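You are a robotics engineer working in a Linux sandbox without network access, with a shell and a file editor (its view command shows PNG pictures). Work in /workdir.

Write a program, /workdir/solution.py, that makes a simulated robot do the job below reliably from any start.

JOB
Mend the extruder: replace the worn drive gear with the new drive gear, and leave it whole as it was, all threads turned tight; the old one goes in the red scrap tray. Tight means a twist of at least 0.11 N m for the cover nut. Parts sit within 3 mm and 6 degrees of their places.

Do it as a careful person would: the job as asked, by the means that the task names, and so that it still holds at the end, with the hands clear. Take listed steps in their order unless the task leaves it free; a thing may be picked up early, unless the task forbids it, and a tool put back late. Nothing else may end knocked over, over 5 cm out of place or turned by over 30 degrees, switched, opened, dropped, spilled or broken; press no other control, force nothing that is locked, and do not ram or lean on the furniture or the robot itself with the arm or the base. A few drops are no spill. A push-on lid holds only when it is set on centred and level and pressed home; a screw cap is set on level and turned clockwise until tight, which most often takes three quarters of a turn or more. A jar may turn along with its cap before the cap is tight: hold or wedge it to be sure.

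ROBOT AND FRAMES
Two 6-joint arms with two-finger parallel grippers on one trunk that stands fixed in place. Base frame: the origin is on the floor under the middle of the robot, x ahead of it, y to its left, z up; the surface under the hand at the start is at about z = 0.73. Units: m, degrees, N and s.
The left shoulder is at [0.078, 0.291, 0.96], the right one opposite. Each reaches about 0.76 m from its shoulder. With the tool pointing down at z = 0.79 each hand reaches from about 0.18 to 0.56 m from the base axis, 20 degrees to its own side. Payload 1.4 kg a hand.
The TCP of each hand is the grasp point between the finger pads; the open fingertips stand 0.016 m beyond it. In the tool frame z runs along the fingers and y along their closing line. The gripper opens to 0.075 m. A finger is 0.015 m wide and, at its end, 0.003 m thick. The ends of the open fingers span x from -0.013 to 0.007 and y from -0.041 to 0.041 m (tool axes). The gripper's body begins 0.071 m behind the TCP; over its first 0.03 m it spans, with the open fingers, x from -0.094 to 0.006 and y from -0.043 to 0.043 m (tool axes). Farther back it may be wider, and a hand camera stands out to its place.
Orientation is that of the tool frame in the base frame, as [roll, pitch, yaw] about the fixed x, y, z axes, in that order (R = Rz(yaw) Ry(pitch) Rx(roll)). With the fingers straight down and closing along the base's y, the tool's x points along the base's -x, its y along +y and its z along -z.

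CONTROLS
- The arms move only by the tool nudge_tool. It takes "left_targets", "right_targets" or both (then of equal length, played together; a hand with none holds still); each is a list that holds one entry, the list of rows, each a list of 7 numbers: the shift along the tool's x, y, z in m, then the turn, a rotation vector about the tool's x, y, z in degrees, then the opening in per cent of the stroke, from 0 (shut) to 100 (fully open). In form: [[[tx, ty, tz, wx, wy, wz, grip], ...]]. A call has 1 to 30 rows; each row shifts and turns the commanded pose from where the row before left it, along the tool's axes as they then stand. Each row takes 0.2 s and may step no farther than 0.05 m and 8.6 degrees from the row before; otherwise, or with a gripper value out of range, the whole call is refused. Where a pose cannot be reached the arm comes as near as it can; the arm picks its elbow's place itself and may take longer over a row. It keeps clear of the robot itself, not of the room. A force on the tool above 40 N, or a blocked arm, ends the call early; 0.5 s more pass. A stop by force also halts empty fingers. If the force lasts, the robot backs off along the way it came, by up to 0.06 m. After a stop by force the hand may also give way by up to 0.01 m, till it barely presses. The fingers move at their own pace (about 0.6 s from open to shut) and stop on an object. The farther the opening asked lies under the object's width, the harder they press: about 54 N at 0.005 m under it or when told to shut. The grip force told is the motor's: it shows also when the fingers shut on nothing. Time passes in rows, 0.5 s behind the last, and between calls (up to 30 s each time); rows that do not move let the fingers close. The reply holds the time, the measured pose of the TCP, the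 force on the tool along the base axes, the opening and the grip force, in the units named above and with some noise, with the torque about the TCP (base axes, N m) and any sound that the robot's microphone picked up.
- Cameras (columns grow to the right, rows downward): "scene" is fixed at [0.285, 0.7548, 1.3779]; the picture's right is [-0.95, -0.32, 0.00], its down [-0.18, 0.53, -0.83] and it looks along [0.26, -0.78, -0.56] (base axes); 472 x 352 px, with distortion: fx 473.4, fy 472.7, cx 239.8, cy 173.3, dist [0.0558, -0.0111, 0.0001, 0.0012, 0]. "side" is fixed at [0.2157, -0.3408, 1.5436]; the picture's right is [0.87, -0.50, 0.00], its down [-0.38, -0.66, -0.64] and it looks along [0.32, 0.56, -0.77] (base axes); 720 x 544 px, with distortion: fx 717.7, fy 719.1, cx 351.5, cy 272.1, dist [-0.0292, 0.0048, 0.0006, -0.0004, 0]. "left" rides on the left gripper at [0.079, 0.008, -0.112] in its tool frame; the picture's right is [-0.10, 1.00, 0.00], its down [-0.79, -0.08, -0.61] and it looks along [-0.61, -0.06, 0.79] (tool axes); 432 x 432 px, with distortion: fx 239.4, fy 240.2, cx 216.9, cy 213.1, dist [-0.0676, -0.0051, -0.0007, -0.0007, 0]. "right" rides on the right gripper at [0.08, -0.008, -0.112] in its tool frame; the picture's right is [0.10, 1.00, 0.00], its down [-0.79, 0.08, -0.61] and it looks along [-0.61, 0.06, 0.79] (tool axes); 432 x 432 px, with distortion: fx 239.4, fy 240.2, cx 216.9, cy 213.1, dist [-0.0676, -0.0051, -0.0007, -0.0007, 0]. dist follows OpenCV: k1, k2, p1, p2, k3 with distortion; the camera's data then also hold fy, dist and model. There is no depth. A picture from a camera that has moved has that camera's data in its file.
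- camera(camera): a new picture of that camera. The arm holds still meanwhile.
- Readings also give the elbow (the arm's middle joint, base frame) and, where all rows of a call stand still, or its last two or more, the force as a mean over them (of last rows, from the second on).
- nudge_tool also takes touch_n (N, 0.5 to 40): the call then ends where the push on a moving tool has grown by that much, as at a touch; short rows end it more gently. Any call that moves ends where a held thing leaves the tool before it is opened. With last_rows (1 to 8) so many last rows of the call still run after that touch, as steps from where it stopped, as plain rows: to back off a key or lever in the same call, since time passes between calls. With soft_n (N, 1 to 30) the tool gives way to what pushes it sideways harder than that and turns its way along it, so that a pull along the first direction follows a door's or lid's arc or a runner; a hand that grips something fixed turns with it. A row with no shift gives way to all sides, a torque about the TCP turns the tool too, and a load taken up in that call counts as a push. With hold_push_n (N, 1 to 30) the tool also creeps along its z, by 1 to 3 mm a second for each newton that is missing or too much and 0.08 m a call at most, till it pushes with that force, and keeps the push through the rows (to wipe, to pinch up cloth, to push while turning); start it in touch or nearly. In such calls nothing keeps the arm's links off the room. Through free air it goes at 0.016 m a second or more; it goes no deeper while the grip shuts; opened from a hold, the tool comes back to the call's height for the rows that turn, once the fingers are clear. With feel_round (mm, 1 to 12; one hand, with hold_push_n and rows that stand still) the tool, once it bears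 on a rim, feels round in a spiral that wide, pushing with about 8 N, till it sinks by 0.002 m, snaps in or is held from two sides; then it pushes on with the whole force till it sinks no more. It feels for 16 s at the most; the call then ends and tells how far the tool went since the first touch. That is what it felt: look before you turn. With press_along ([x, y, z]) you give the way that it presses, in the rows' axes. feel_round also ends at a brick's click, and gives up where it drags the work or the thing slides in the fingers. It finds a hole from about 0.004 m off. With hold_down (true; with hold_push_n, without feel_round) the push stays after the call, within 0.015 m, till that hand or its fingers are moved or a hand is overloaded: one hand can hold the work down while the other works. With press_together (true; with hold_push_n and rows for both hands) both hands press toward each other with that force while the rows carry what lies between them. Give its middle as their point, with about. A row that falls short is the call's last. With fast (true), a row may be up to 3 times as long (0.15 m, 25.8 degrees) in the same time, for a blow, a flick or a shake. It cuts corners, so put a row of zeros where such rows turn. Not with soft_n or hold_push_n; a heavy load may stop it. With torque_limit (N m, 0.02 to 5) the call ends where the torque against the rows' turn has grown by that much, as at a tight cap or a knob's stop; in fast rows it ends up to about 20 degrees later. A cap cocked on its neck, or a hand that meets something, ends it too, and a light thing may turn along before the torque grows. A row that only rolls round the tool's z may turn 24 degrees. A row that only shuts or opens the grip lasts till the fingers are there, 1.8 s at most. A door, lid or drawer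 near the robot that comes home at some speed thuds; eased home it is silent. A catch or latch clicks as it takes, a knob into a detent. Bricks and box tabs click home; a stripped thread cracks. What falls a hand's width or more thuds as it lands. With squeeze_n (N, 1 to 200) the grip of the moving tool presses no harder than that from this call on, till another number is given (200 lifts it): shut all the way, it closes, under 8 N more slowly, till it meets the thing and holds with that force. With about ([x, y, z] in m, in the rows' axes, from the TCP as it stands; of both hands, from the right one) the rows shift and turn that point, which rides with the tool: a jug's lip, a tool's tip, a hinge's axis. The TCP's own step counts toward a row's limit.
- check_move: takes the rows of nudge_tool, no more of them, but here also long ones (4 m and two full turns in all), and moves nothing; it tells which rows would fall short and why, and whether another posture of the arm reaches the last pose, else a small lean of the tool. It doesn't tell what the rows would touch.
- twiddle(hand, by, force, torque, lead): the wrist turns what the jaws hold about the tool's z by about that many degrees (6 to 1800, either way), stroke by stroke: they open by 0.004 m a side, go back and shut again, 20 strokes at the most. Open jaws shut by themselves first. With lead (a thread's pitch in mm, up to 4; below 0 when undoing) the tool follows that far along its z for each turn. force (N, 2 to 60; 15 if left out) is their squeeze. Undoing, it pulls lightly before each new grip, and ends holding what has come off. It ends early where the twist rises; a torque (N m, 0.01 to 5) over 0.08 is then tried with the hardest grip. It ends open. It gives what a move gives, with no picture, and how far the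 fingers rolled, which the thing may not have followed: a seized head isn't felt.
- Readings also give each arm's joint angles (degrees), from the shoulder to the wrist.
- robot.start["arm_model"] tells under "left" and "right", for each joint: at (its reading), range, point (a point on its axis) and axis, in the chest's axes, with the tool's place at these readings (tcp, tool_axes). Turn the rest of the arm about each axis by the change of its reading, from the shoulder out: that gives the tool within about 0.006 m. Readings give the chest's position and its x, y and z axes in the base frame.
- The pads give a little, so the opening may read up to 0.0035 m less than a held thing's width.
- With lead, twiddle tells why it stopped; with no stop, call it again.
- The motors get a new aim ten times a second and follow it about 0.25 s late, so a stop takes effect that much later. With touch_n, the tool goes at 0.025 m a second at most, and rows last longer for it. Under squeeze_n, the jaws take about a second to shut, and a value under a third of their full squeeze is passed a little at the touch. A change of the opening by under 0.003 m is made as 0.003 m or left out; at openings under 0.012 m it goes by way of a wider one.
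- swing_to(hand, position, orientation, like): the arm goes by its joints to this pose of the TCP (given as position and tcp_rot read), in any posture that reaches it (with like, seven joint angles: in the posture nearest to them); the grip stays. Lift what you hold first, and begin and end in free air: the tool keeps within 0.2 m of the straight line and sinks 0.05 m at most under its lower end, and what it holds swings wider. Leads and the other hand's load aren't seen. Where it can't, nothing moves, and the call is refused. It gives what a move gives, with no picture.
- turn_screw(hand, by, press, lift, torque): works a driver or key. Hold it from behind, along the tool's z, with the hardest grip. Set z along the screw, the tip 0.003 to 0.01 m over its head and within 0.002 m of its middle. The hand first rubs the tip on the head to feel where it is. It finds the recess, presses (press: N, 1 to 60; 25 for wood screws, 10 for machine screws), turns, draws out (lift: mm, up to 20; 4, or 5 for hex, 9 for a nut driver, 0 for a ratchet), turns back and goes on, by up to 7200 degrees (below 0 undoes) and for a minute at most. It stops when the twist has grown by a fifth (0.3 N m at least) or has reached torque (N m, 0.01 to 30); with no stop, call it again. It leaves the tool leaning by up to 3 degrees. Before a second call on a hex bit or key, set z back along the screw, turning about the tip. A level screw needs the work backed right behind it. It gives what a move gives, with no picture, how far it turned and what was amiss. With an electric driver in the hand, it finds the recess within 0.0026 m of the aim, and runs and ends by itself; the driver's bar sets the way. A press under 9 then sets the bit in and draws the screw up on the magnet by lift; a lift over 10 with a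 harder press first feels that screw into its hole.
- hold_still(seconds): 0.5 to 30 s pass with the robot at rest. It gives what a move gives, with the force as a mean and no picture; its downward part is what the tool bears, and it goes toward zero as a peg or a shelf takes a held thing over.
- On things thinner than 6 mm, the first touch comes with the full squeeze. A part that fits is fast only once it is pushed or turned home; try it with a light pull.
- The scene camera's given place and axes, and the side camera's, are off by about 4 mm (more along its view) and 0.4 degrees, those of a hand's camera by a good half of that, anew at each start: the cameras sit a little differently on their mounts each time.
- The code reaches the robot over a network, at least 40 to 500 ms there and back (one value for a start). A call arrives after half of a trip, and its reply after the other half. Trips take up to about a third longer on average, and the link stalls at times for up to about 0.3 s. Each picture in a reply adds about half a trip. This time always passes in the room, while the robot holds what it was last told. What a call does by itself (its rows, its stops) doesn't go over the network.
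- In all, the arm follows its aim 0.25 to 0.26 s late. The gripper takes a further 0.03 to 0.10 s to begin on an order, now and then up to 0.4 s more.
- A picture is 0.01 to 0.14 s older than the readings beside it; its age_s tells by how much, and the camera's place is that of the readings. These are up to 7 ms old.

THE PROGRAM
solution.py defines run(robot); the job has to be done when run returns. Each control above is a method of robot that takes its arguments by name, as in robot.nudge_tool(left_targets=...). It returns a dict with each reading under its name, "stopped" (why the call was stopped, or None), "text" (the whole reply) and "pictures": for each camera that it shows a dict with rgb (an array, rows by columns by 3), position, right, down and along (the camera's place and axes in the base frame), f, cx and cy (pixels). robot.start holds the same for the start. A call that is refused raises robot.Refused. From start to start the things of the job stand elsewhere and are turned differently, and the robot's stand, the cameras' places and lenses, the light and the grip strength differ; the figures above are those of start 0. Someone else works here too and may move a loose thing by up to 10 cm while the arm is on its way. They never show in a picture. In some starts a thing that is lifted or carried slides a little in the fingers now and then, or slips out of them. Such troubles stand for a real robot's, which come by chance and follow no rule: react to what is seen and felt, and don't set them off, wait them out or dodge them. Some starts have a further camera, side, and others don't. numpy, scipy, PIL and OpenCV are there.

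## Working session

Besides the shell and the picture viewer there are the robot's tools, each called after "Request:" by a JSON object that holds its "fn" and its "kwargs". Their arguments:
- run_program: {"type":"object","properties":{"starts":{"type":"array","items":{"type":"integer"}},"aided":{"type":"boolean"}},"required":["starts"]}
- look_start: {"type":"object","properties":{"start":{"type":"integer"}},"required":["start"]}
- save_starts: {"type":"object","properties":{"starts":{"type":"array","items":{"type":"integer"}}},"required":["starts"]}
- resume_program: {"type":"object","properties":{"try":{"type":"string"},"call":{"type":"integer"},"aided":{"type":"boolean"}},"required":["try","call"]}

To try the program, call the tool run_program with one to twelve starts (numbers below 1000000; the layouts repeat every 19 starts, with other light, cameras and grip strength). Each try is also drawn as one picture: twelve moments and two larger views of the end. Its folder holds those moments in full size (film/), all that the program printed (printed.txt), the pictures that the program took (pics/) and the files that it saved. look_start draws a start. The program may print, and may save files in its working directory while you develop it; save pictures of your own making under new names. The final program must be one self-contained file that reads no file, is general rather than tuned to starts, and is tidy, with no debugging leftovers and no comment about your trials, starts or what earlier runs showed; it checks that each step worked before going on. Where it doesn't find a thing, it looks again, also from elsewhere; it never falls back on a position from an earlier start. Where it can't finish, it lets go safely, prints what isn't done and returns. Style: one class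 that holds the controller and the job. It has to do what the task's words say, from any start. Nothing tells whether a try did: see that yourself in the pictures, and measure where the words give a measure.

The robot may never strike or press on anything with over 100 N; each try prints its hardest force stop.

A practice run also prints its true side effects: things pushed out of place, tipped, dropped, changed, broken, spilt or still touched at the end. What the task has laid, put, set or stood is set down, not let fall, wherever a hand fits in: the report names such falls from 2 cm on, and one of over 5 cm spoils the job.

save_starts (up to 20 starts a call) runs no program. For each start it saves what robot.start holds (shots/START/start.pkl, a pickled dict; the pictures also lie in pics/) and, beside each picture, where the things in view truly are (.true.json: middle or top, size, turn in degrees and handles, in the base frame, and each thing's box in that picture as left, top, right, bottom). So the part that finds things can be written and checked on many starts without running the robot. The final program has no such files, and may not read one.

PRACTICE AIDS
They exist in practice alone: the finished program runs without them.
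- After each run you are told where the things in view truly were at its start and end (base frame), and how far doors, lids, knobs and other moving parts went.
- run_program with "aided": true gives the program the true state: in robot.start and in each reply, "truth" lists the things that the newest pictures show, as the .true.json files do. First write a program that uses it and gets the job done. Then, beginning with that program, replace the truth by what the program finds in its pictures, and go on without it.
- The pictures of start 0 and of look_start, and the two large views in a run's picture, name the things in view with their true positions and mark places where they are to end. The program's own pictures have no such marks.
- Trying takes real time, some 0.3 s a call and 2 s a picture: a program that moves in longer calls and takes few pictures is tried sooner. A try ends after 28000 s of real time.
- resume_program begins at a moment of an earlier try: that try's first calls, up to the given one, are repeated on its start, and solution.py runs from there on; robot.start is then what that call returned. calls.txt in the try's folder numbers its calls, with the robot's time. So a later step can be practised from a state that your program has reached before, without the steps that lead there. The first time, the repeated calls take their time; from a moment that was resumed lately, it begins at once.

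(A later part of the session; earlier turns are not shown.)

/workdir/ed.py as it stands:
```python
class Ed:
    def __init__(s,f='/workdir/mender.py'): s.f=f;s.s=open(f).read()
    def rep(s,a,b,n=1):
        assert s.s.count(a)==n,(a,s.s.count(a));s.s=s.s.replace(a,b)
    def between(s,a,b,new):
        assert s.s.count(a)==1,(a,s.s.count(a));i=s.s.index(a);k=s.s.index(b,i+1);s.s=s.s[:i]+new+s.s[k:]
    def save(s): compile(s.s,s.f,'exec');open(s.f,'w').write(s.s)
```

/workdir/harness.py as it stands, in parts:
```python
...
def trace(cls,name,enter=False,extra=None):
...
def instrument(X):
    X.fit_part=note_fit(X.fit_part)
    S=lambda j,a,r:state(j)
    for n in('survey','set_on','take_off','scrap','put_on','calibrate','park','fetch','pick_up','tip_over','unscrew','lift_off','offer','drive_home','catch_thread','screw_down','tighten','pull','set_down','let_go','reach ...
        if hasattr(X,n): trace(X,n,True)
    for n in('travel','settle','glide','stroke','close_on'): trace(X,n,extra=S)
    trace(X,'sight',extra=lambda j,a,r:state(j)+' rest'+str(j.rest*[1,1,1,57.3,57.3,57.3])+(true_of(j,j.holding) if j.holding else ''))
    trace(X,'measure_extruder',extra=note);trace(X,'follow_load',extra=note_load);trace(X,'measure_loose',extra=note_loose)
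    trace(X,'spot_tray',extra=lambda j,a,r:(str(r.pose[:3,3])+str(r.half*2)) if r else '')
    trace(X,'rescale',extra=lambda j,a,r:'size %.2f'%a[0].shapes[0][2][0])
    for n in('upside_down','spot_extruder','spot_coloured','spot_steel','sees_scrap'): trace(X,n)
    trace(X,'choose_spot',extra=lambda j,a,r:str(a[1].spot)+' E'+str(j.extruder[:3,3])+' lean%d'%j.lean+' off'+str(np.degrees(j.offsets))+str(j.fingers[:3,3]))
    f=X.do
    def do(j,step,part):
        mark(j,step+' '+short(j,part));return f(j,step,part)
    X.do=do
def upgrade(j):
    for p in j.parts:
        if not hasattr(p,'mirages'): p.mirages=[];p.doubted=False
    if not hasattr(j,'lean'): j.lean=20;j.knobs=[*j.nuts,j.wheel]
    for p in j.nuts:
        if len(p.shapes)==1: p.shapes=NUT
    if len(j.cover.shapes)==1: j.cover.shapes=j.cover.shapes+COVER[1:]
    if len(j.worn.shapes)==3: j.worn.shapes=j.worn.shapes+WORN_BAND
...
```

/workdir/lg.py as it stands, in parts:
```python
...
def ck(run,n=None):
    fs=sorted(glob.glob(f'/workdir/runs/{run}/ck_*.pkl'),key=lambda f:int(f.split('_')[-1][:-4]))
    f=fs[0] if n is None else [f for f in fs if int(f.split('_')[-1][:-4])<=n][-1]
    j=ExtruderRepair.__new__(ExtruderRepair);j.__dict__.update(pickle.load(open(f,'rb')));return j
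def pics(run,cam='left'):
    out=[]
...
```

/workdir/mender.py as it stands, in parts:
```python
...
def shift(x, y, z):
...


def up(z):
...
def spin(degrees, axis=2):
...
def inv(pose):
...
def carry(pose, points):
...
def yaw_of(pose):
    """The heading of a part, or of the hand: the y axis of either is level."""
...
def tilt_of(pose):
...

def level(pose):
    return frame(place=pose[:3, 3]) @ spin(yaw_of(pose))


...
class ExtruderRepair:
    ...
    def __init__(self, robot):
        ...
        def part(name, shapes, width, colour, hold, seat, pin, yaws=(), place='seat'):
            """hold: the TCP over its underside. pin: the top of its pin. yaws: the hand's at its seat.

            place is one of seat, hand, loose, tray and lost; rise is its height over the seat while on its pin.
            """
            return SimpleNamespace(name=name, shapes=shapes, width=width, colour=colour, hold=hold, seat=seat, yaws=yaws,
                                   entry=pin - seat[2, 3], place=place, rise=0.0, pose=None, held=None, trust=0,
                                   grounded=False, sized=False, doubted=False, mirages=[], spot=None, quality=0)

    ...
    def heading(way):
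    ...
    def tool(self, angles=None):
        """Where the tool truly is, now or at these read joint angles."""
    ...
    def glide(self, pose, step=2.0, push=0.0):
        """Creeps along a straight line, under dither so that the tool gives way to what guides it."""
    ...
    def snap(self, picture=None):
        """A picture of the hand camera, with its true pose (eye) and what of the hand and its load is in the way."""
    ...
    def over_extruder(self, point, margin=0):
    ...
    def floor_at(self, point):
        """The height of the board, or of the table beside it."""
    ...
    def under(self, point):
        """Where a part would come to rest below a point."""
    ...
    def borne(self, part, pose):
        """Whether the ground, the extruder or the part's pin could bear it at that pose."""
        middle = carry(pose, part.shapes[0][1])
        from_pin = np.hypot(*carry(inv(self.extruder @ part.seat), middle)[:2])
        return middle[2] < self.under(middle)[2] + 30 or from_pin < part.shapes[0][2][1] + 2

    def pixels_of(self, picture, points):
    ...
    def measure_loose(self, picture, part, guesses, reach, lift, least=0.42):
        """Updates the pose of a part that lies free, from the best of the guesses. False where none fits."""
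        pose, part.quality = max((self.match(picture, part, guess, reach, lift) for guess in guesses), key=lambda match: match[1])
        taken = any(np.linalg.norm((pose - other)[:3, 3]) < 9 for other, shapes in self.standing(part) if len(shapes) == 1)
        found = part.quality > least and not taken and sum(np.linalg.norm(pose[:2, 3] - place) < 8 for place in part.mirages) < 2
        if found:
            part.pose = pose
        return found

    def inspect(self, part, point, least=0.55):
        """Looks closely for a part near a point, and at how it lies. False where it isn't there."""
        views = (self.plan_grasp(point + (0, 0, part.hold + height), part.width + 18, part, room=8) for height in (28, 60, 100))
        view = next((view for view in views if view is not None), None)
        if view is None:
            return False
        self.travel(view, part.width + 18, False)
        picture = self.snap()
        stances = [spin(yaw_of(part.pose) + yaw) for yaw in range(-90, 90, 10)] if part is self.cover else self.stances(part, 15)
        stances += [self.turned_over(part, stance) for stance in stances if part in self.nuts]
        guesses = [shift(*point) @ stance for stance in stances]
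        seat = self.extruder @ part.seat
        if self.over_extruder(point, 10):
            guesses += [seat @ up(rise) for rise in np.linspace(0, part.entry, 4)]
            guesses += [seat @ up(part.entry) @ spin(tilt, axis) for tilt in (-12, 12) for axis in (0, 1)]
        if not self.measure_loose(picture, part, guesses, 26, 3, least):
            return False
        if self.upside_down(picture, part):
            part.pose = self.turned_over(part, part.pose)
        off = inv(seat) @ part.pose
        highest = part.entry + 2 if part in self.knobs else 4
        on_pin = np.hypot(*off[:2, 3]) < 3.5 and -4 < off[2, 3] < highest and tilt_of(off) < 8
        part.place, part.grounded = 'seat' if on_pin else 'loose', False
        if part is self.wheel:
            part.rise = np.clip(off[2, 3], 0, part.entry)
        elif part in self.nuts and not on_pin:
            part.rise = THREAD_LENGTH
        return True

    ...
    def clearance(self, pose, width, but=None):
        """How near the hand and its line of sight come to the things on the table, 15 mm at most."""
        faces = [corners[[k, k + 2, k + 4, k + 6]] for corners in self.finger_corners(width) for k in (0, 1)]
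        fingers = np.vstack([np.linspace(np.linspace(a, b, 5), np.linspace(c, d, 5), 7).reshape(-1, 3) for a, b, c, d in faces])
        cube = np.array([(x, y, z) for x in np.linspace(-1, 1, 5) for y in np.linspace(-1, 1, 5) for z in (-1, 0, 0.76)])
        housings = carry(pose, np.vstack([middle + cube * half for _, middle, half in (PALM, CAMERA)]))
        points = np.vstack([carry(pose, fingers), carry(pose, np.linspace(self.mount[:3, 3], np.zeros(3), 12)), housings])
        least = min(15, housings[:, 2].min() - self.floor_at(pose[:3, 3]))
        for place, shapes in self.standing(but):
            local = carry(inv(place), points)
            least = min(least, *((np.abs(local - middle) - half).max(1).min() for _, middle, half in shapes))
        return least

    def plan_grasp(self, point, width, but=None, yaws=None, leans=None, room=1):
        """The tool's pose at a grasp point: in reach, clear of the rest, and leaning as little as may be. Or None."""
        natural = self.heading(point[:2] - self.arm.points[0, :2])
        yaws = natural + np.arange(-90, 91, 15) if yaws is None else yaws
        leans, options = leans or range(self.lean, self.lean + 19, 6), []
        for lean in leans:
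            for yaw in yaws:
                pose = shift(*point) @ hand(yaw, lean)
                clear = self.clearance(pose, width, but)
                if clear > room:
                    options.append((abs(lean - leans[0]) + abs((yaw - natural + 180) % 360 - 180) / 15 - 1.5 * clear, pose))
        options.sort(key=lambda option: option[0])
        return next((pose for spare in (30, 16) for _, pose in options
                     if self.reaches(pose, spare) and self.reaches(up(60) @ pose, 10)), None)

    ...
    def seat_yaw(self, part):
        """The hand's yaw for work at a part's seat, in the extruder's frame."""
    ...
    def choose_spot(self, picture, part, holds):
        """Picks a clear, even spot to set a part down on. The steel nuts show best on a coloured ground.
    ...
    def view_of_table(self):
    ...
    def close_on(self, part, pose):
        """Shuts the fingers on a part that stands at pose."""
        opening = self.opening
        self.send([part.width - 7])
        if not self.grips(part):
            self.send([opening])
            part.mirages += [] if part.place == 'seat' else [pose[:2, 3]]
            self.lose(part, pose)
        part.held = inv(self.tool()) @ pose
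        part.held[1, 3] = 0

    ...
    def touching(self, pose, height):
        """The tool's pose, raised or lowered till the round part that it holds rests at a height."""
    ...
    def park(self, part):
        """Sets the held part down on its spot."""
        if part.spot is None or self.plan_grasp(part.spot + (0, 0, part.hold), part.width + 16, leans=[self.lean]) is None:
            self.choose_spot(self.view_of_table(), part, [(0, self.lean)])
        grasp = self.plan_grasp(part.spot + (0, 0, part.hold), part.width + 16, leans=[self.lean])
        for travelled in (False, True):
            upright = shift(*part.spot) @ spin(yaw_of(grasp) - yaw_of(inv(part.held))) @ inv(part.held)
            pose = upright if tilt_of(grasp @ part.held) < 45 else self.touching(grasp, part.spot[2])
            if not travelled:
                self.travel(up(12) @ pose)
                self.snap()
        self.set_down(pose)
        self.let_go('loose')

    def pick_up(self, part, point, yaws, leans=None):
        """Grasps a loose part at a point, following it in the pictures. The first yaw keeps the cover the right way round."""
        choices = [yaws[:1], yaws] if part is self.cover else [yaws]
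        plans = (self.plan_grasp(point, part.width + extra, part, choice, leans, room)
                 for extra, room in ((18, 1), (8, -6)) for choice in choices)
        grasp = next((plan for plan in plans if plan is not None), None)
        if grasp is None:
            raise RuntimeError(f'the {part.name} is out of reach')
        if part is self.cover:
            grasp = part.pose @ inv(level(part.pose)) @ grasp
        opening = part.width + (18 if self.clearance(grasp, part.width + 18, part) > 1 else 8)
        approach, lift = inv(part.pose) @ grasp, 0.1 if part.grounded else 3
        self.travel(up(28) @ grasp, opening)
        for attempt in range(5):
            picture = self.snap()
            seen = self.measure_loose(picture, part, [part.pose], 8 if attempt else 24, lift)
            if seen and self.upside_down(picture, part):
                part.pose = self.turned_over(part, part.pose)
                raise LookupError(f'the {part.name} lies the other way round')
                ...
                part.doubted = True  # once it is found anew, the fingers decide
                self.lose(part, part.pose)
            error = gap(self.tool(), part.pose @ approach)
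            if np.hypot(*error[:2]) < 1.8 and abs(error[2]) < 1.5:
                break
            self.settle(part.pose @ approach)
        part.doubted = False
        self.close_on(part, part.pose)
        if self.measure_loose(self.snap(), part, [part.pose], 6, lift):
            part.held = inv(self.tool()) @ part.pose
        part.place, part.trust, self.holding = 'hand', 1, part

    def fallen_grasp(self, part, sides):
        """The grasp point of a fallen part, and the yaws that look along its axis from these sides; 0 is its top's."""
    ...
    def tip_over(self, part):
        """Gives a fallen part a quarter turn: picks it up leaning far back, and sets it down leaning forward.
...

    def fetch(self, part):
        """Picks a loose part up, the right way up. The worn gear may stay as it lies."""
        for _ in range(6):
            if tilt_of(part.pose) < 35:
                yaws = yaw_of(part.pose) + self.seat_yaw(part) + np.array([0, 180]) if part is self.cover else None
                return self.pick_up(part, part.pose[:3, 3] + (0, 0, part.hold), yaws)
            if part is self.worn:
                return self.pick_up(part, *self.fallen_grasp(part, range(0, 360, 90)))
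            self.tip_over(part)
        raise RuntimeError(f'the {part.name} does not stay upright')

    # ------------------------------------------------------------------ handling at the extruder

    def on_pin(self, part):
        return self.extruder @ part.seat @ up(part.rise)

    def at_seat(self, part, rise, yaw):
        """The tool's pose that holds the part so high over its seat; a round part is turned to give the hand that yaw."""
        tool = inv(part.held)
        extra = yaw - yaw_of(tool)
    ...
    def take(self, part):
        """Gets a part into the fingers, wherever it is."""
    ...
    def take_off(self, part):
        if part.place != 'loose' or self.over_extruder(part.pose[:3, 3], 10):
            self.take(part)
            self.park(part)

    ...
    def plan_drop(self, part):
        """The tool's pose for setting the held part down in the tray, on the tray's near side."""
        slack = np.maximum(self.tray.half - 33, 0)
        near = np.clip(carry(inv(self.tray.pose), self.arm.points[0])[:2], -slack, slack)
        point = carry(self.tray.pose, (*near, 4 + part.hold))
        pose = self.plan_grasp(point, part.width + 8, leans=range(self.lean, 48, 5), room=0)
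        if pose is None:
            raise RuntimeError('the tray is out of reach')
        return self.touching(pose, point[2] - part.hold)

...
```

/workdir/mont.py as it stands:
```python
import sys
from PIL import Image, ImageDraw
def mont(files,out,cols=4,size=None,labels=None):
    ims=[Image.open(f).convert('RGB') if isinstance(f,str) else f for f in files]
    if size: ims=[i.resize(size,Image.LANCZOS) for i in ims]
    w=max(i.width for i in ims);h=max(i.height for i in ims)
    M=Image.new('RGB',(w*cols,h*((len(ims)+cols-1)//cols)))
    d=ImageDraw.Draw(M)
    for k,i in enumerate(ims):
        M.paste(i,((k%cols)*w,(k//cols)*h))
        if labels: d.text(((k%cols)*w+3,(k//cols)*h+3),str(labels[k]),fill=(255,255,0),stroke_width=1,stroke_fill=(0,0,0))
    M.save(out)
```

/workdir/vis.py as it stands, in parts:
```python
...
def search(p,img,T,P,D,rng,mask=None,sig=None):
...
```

View /workdir/pics/v.png

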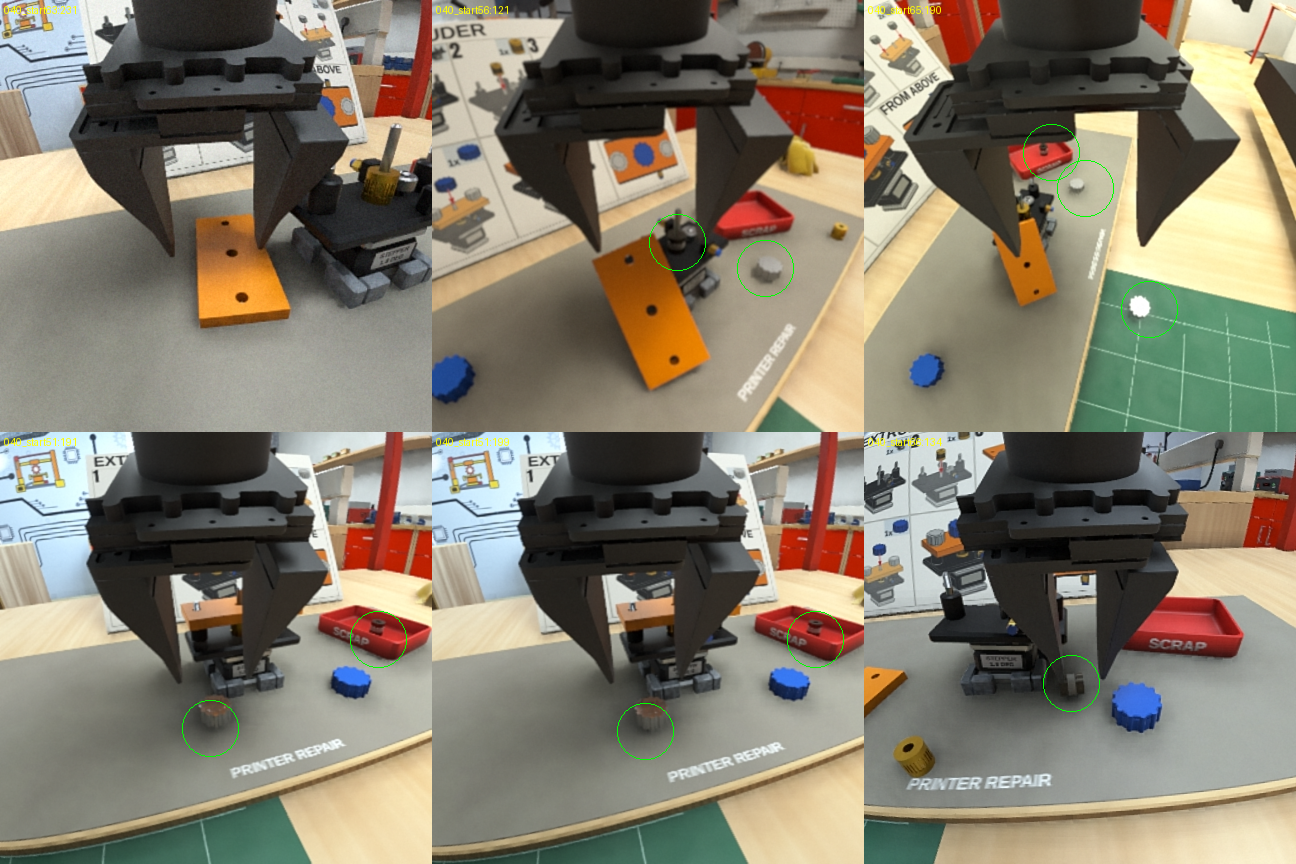

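```bash
cd /workdir && export OMP_NUM_THREADS=1 OPENBLAS_NUM_THREADS=1 && cp mender.py mender_v040.py && python3 - <<'E'
from ed import Ed
e=Ed()
e.rep('''def level(pose):''','''def lean_of(pose):
    """How far the hand leans back."""
    ahead, _, height = (spin(-yaw_of(pose)) @ pose)[:3, 2]
    return np.degrees(np.arctan2(ahead, -height))


def level(pose):''')
# plausibility
e.rep('''        return middle[2] < self.under(middle)[2] + 30 or from_pin < part.shapes[0][2][1] + 2
''','''        height = middle[2] - self.under(middle)[2]
        return -20 < height < 30 or (height > 0 and from_pin < part.shapes[0][2][1] + 2) or part is self.cover
''')
e.rep('''        found = part.quality > least and not taken and sum(np.linalg.norm(pose[:2, 3] - place) < 8 for place in part.mirages) < 2
''','''        mirage = 'steel' in part.colour and sum(np.linalg.norm(pose[:2, 3] - place) < 8 for place in part.misses) > 1
        found = part.quality > least and not taken and not mirage
''')
e.rep('mirages=[]','misses=[]');e.rep('part.mirages +=','part.misses +=')
# leaning cover
e.rep('''        if not self.measure_loose(picture, part, guesses, 26, 3, least):
''','''        if part is self.cover and self.over_extruder(point, 45):  # it may lean on the extruder
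            foot = shift(*point[:2], self.floor_at(point)) @ spin(self.heading(self.extruder[:2, 3] - point[:2]) - 90)
            guesses += [foot @ up(45 * np.sin(np.radians(tilt))) @ spin(yaw) @ spin(tilt, 0)
                        for yaw in range(-75, 76, 15) for tilt in (35, 50, 65)]
        if not self.measure_loose(picture, part, guesses, 50 if part is self.cover else 26, 3, least):
''')
# clearance
e.rep('''        """How near the hand and its line of sight come to the things on the table, 15 mm at most."""
''','''        """How near the hand and its line of sight come to the things on the table, 15 mm at most.

        Loose things give way; a hand that goes down beside the extruder keeps further off it.
        """
''')
e.rep('''            local = carry(inv(place), points)
            least = min(least, *((np.abs(local - middle) - half).max(1).min() for _, middle, half in shapes))
''','''            local = carry(inv(place), points)
            room = min((np.abs(local - middle) - half).max(1).min() for _, middle, half in shapes)
            beside = self.over_extruder(place[:3, 3]) and not self.over_extruder(pose[:3, 3])
            least = min(least, room, 2 * room - 7 if beside else room)
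''')
e.rep("leans or range(self.lean, self.lean + 19, 6), []","leans or range(self.lean, 48, 6), []")
e.rep("part.width + 8, leans=range(self.lean, 48, 5), room=0)","part.width + 8, leans=range(self.lean, 48, 5), room=0)")
e.between('''        """Sets the held part down on its spot."""''','''            if not travelled:''','''        """Sets the held part down on its spot, upright if the wrist can lean so far."""
        lean = np.clip(lean_of(inv(part.held)), -20, 45)
        lean = self.lean if abs(lean - self.lean) < 8 else lean
        if part.spot is None or self.plan_grasp(part.spot + (0, 0, part.hold), part.width + 16, leans=[lean]) is None:
            self.choose_spot(self.view_of_table(), part, [(0, lean)])
        grasp = self.plan_grasp(part.spot + (0, 0, part.hold), part.width + 16, leans=[lean])
        for travelled in (False, True):
            upright = shift(*part.spot) @ spin(yaw_of(grasp) - yaw_of(inv(part.held))) @ inv(part.held)
            pose = upright if tilt_of(grasp @ part.held) < 35 else self.touching(grasp, part.spot[2])
''')
e.rep("for extra, room in ((18, 1), (8, -6)) for choice in choices)","for extra, room in ((18, 1), (8, 1), (8, -6)) for choice in choices)")
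e.rep('''        if part is self.cover:
            grasp = part.pose @ inv(level(part.pose)) @ grasp
''','''        if part is self.cover and tilt_of(part.pose) < 25:
            grasp = part.pose @ inv(level(part.pose)) @ grasp
''')
e.rep('''        if self.measure_loose(self.snap(), part, [part.pose], 6, lift):
            part.held = inv(self.tool()) @ part.pose
        part.place, part.trust, self.holding = 'hand', 1, part
''','''        if self.measure_loose(self.snap(), part, [part.pose], 6, lift, 0.5):
            part.held = inv(self.tool()) @ part.pose
        part.place, part.trust, self.holding = 'hand', 1, part
        if self.over_extruder(part.pose[:3, 3], part.shapes[0][2][1] + 4) and not self.over_extruder(part.pose[:3, 3]):
            away = part.pose[:2, 3] - self.extruder[:2, 3]  # out from under the extruder's plate
            self.glide(shift(*(20 * away / np.linalg.norm(away)), 20) @ self.tool(), 3)
''')
e.between('''    def fetch(self, part):''','''    # ------------------------------------------------------------------ handling at the extruder''','''    def pick_up_cover(self, part):
        """Where the cover leans, or only an end of it can be got at, it is set down in the open again: False."""
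        flat = tilt_of(part.pose) < 25
        yaws = yaw_of(part.pose) + self.seat_yaw(part) + np.array([0, 180]) if flat else [self.heading(-part.pose[:2, 2])]
        leans = None if flat else (45, 38, 30)
        points = [carry(part.pose, (0, along, 0)) + (0, 0, part.hold) for along in (0, -18, 18, -34, 34)]
        rooms = (1, -6) if not part.misses else (7, 1, -6)
        point = next((point for room in rooms for point in points
                      if self.plan_grasp(point, part.width + 8, part, yaws, leans, room) is not None), points[0])
        self.pick_up(part, point, yaws, leans)
        if flat and point is points[0]:
            return True
        self.park(part)
        return False

    def fetch(self, part):
        """Picks a loose part up, the right way up. The worn gear may stay as it lies."""
        for _ in range(6):
            if part is self.cover:
                if self.pick_up_cover(part):
                    return
            elif tilt_of(part.pose) < 35:
                return self.pick_up(part, part.pose[:3, 3] + (0, 0, part.hold), None)
            elif part is self.worn:
                return self.pick_up(part, *self.fallen_grasp(part, range(0, 360, 90)))
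            else:
                self.tip_over(part)
        raise RuntimeError(f'the {part.name} cannot be picked up the right way')

''')
e.rep("or self.over_extruder(part.pose[:3, 3], 10):\n            self.take(part)","or self.over_extruder(part.pose[:3, 3], 10 + part.width / 2):\n            self.take(part)")
e.save()
E
sed -i "s/        if not hasattr(p,'mirages'): p.mirages=\[\];p.doubted=False/        if not hasattr(p,'misses'): p.misses=[]/; s/'pick_up','tip_over'/'pick_up','pick_up_cover','tip_over'/" harness.py
cat > y9.py <<'E'
"offline: leaning cover"
from lg import *
import re,time
from multiprocessing import Pool
def one(a):
    run,n,pt=a;j=ck(run,n);p={p['n']:p for p in pics(run)}[n];c=j.cover;c.place='lost';j.holding=None
    for q in j.parts: q.misses=[]
    if c.pose is None: c.pose=j.extruder
    j.travel=lambda *a:None;j.snap=lambda:p;t0=time.time()
    r=j.inspect(c,pt);t=[t for t in p['truth'] if t['name']=='extruder cover'][0]
    s=f"{run}:{n} {r} q{c.quality:.2f} {carry(c.pose,(0,0,4))} y{yaw_of(c.pose):.0f} t{tilt_of(c.pose):.0f} true {np.array(t['centre'])*1e3} y{t['yaw']:.0f} t{t['tilt']:.0f} {time.time()-t0:.0f}s"
    if r:
        out=[];j.pick_up=lambda part,point,yaws,leans=None:out.append((carry(inv(c.pose),point-(0,0,c.hold)),[j.plan_grasp(point,c.width+8,c,yaws,leans,room) for room in(1,-6)]));j.park=lambda part:None
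        j.pick_up_cover(c);g=next((g for g in out[0][1] if g is not None),None)
        s+=f' along {out[0][0][1]:.0f}'+(' NO GRASP' if g is None else f' yaw {yaw_of(g):.0f} lean {lean_of(g):.0f} clear {j.clearance(g,52,c):.1f}')
    return s
A=[]
for run,lo in(('040_start56',113),('040_start65',184),('040_start63',219),('040_start53',160),('040_start64',155)):
    pt=None;k=0
    for l in open(f'runs/{run}/trace.txt'):
        m=re.search(r'inspect\(cover,\[([^\]]*)\]',l)
        if m: pt=np.array(m[1].split(),float)
        if re.search(r'measure_loose\(pic,cover,26',l) and int(l.split()[0])>lo and k<(6 if run[-2:] in('56','65') else 2): A.append((run,int(l.split()[0]),pt));k+=1
with Pool(2) as P: print('\n'.join(P.map(one,A,1)))
E
time python3 y9.py
```

```text
040_start56:116 False q0.31 [522.21  83.65 809.16] y-1 t0 true [497. 134. 780.] y-5 t52 11s
040_start56:121 True q0.96 [493.64 138.49 784.91] y-96 t52 true [497. 134. 780.] y-5 t52 11s along 0 yaw -33 lean 45 clear 8.9
040_start56:125 False q0.46 [522.21  83.65 809.16] y-1 t0 true [497. 134. 780.] y-5 t52 9s
040_start56:129 True q0.64 [499.26 137.44 781.87] y-96 t50 true [497. 134. 780.] y-5 t52 10s along -34 yaw -12 lean 45 clear 13.6
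040_start56:133 False q0.18 [522.21  83.65 809.16] y-1 t0 true [497. 135. 781.] y-10 t52 3s
040_start56:137 False q0.51 [522.21  83.65 809.16] y-1 t0 true [497. 136. 781.] y-11 t53 10s
040_start65:187 True q0.75 [514.82 136.22 779.79] y-142 t54 true [500. 137. 778.] y-51 t54 10s along 0 yaw -57 lean 45 clear 11.4
040_start65:192 True q0.66 [516.   135.68 778.33] y-141 t55 true [500. 137. 778.] y-51 t54 11s along 0 yaw -62 lean 45 clear 12.1
040_start65:196 True q0.85 [513.98 137.86 779.83] y-141 t54 true [500. 137. 778.] y-51 t54 12s along 0 yaw -51 lean 45 clear 10.2
040_start65:200 True q0.90 [514.88 138.59 779.91] y-142 t54 true [500. 137. 778.] y-51 t54 10s along 0 yaw -50 lean 45 clear 8.8
040_start65:204 True q0.60 [518.29 135.8  774.81] y-137 t48 true [500. 137. 778.] y-51 t54 13s along -18 yaw -28 lean 45 clear 4.9
040_start65:208 True q0.95 [513.9  138.39 779.63] y-141 t55 true [500. 137. 778.] y-51 t54 11s along 0 yaw -51 lean 45 clear 10.2
040_start63:220 True q0.95 [558.7  161.19 744.93] y82 t2 true [550. 154. 743.] y-11 t0 11s along -34 yaw -8 lean 20 clear 1.1
040_start63:236 True q0.93 [558.81 162.38 744.65] y82 t2 true [550. 154. 743.] y-11 t0 11s along -34 yaw -8 lean 20 clear 1.4
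040_start53:176 True q0.92 [527.14 143.76 745.03] y85 t1 true [523. 151. 743.] y-5 t0 12s along 34 yaw -5 lean 40 clear 6.9
040_start53:192 True q0.93 [528.92 145.29 744.58] y85 t1 true [524. 150. 743.] y-5 t0 11s along 34 yaw -5 lean 40 clear 7.4
040_start64:157 True q0.97 [531.09 196.24 745.08] y70 t2 true [531. 194. 743.] y-21 t0 10s along 34 yaw -20 lean 38 clear 1.5
040_start64:162 True q0.97 [531.1  196.26 745.57] y70 t1 true [531. 194. 743.] y-21 t0 11s along 34 yaw -20 lean 38 clear 2.2
real	1m37.614s
user	3m6.913s
sys	0m0.675s
```

```bash
cd /workdir && ls && wc mender.py mender_v036.py mender_v040.py solution.py && ls runs | tail -20
```

```text
F.sed
__pycache__
build.py
core.py
dev.py
devj.py
e2.py
e3.py
e4.py
e5.py
e6.py
e7.py
ed.py
edit1.py
harness.py
kin.py
lg.py
m1.py
m2.py
m3.py
mender.py
mender_v036.py
mender_v040.py
mender_v1.py
mender_v2.py
mender_v3.py
mender_v4.py
mont.py
off.py
pics
probe.py
runs
shots
show.py
sm.py
solution.py
start0
t1.py
t10.py
t11.py
t12.py
t13.py
t14.py
t15.py
t16.py
t2.py
t3.py
t4.py
t5.py
t6.py
t7.py
t8.py
t9.py
tail.py
tr.sh
u1.py
u10.py
u11.py
u12.py
u2.py
u3.py
u4.py
u5.py
u6.py
u7.py
u8.py
u9.py
v1.py
v2.py
vis.py
w1.py
w10.pkl
w10.py
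w11.pkl
w11.py
w12.py
w2.py
w3.py
w4.py
w5.py
w6.py
w7.py
w8.py
w9.py
x1.py
x2.py
x3.pkl
x3.py
x4.pkl
x4.py
x5.py
y1.py
y2.pkl
y2.py
y3.py
y4.py
y5.py
y6.py
y7.py
y8.py
y9.py
  1510  10267  84417 mender.py
  1428   9606  79451 mender_v036.py
  1470   9951  82065 mender_v040.py
  1591  10390  89449 solution.py
  5999  40214 335382 total
039_start54
039_start55
039_start56
039_start57
039_start58
039_start59
039_start60
039_start61
040_start50
040_start51
040_start53
040_start55
040_start56
040_start57
040_start58
040_start62
040_start63
040_start64
040_start65
040_start66
```

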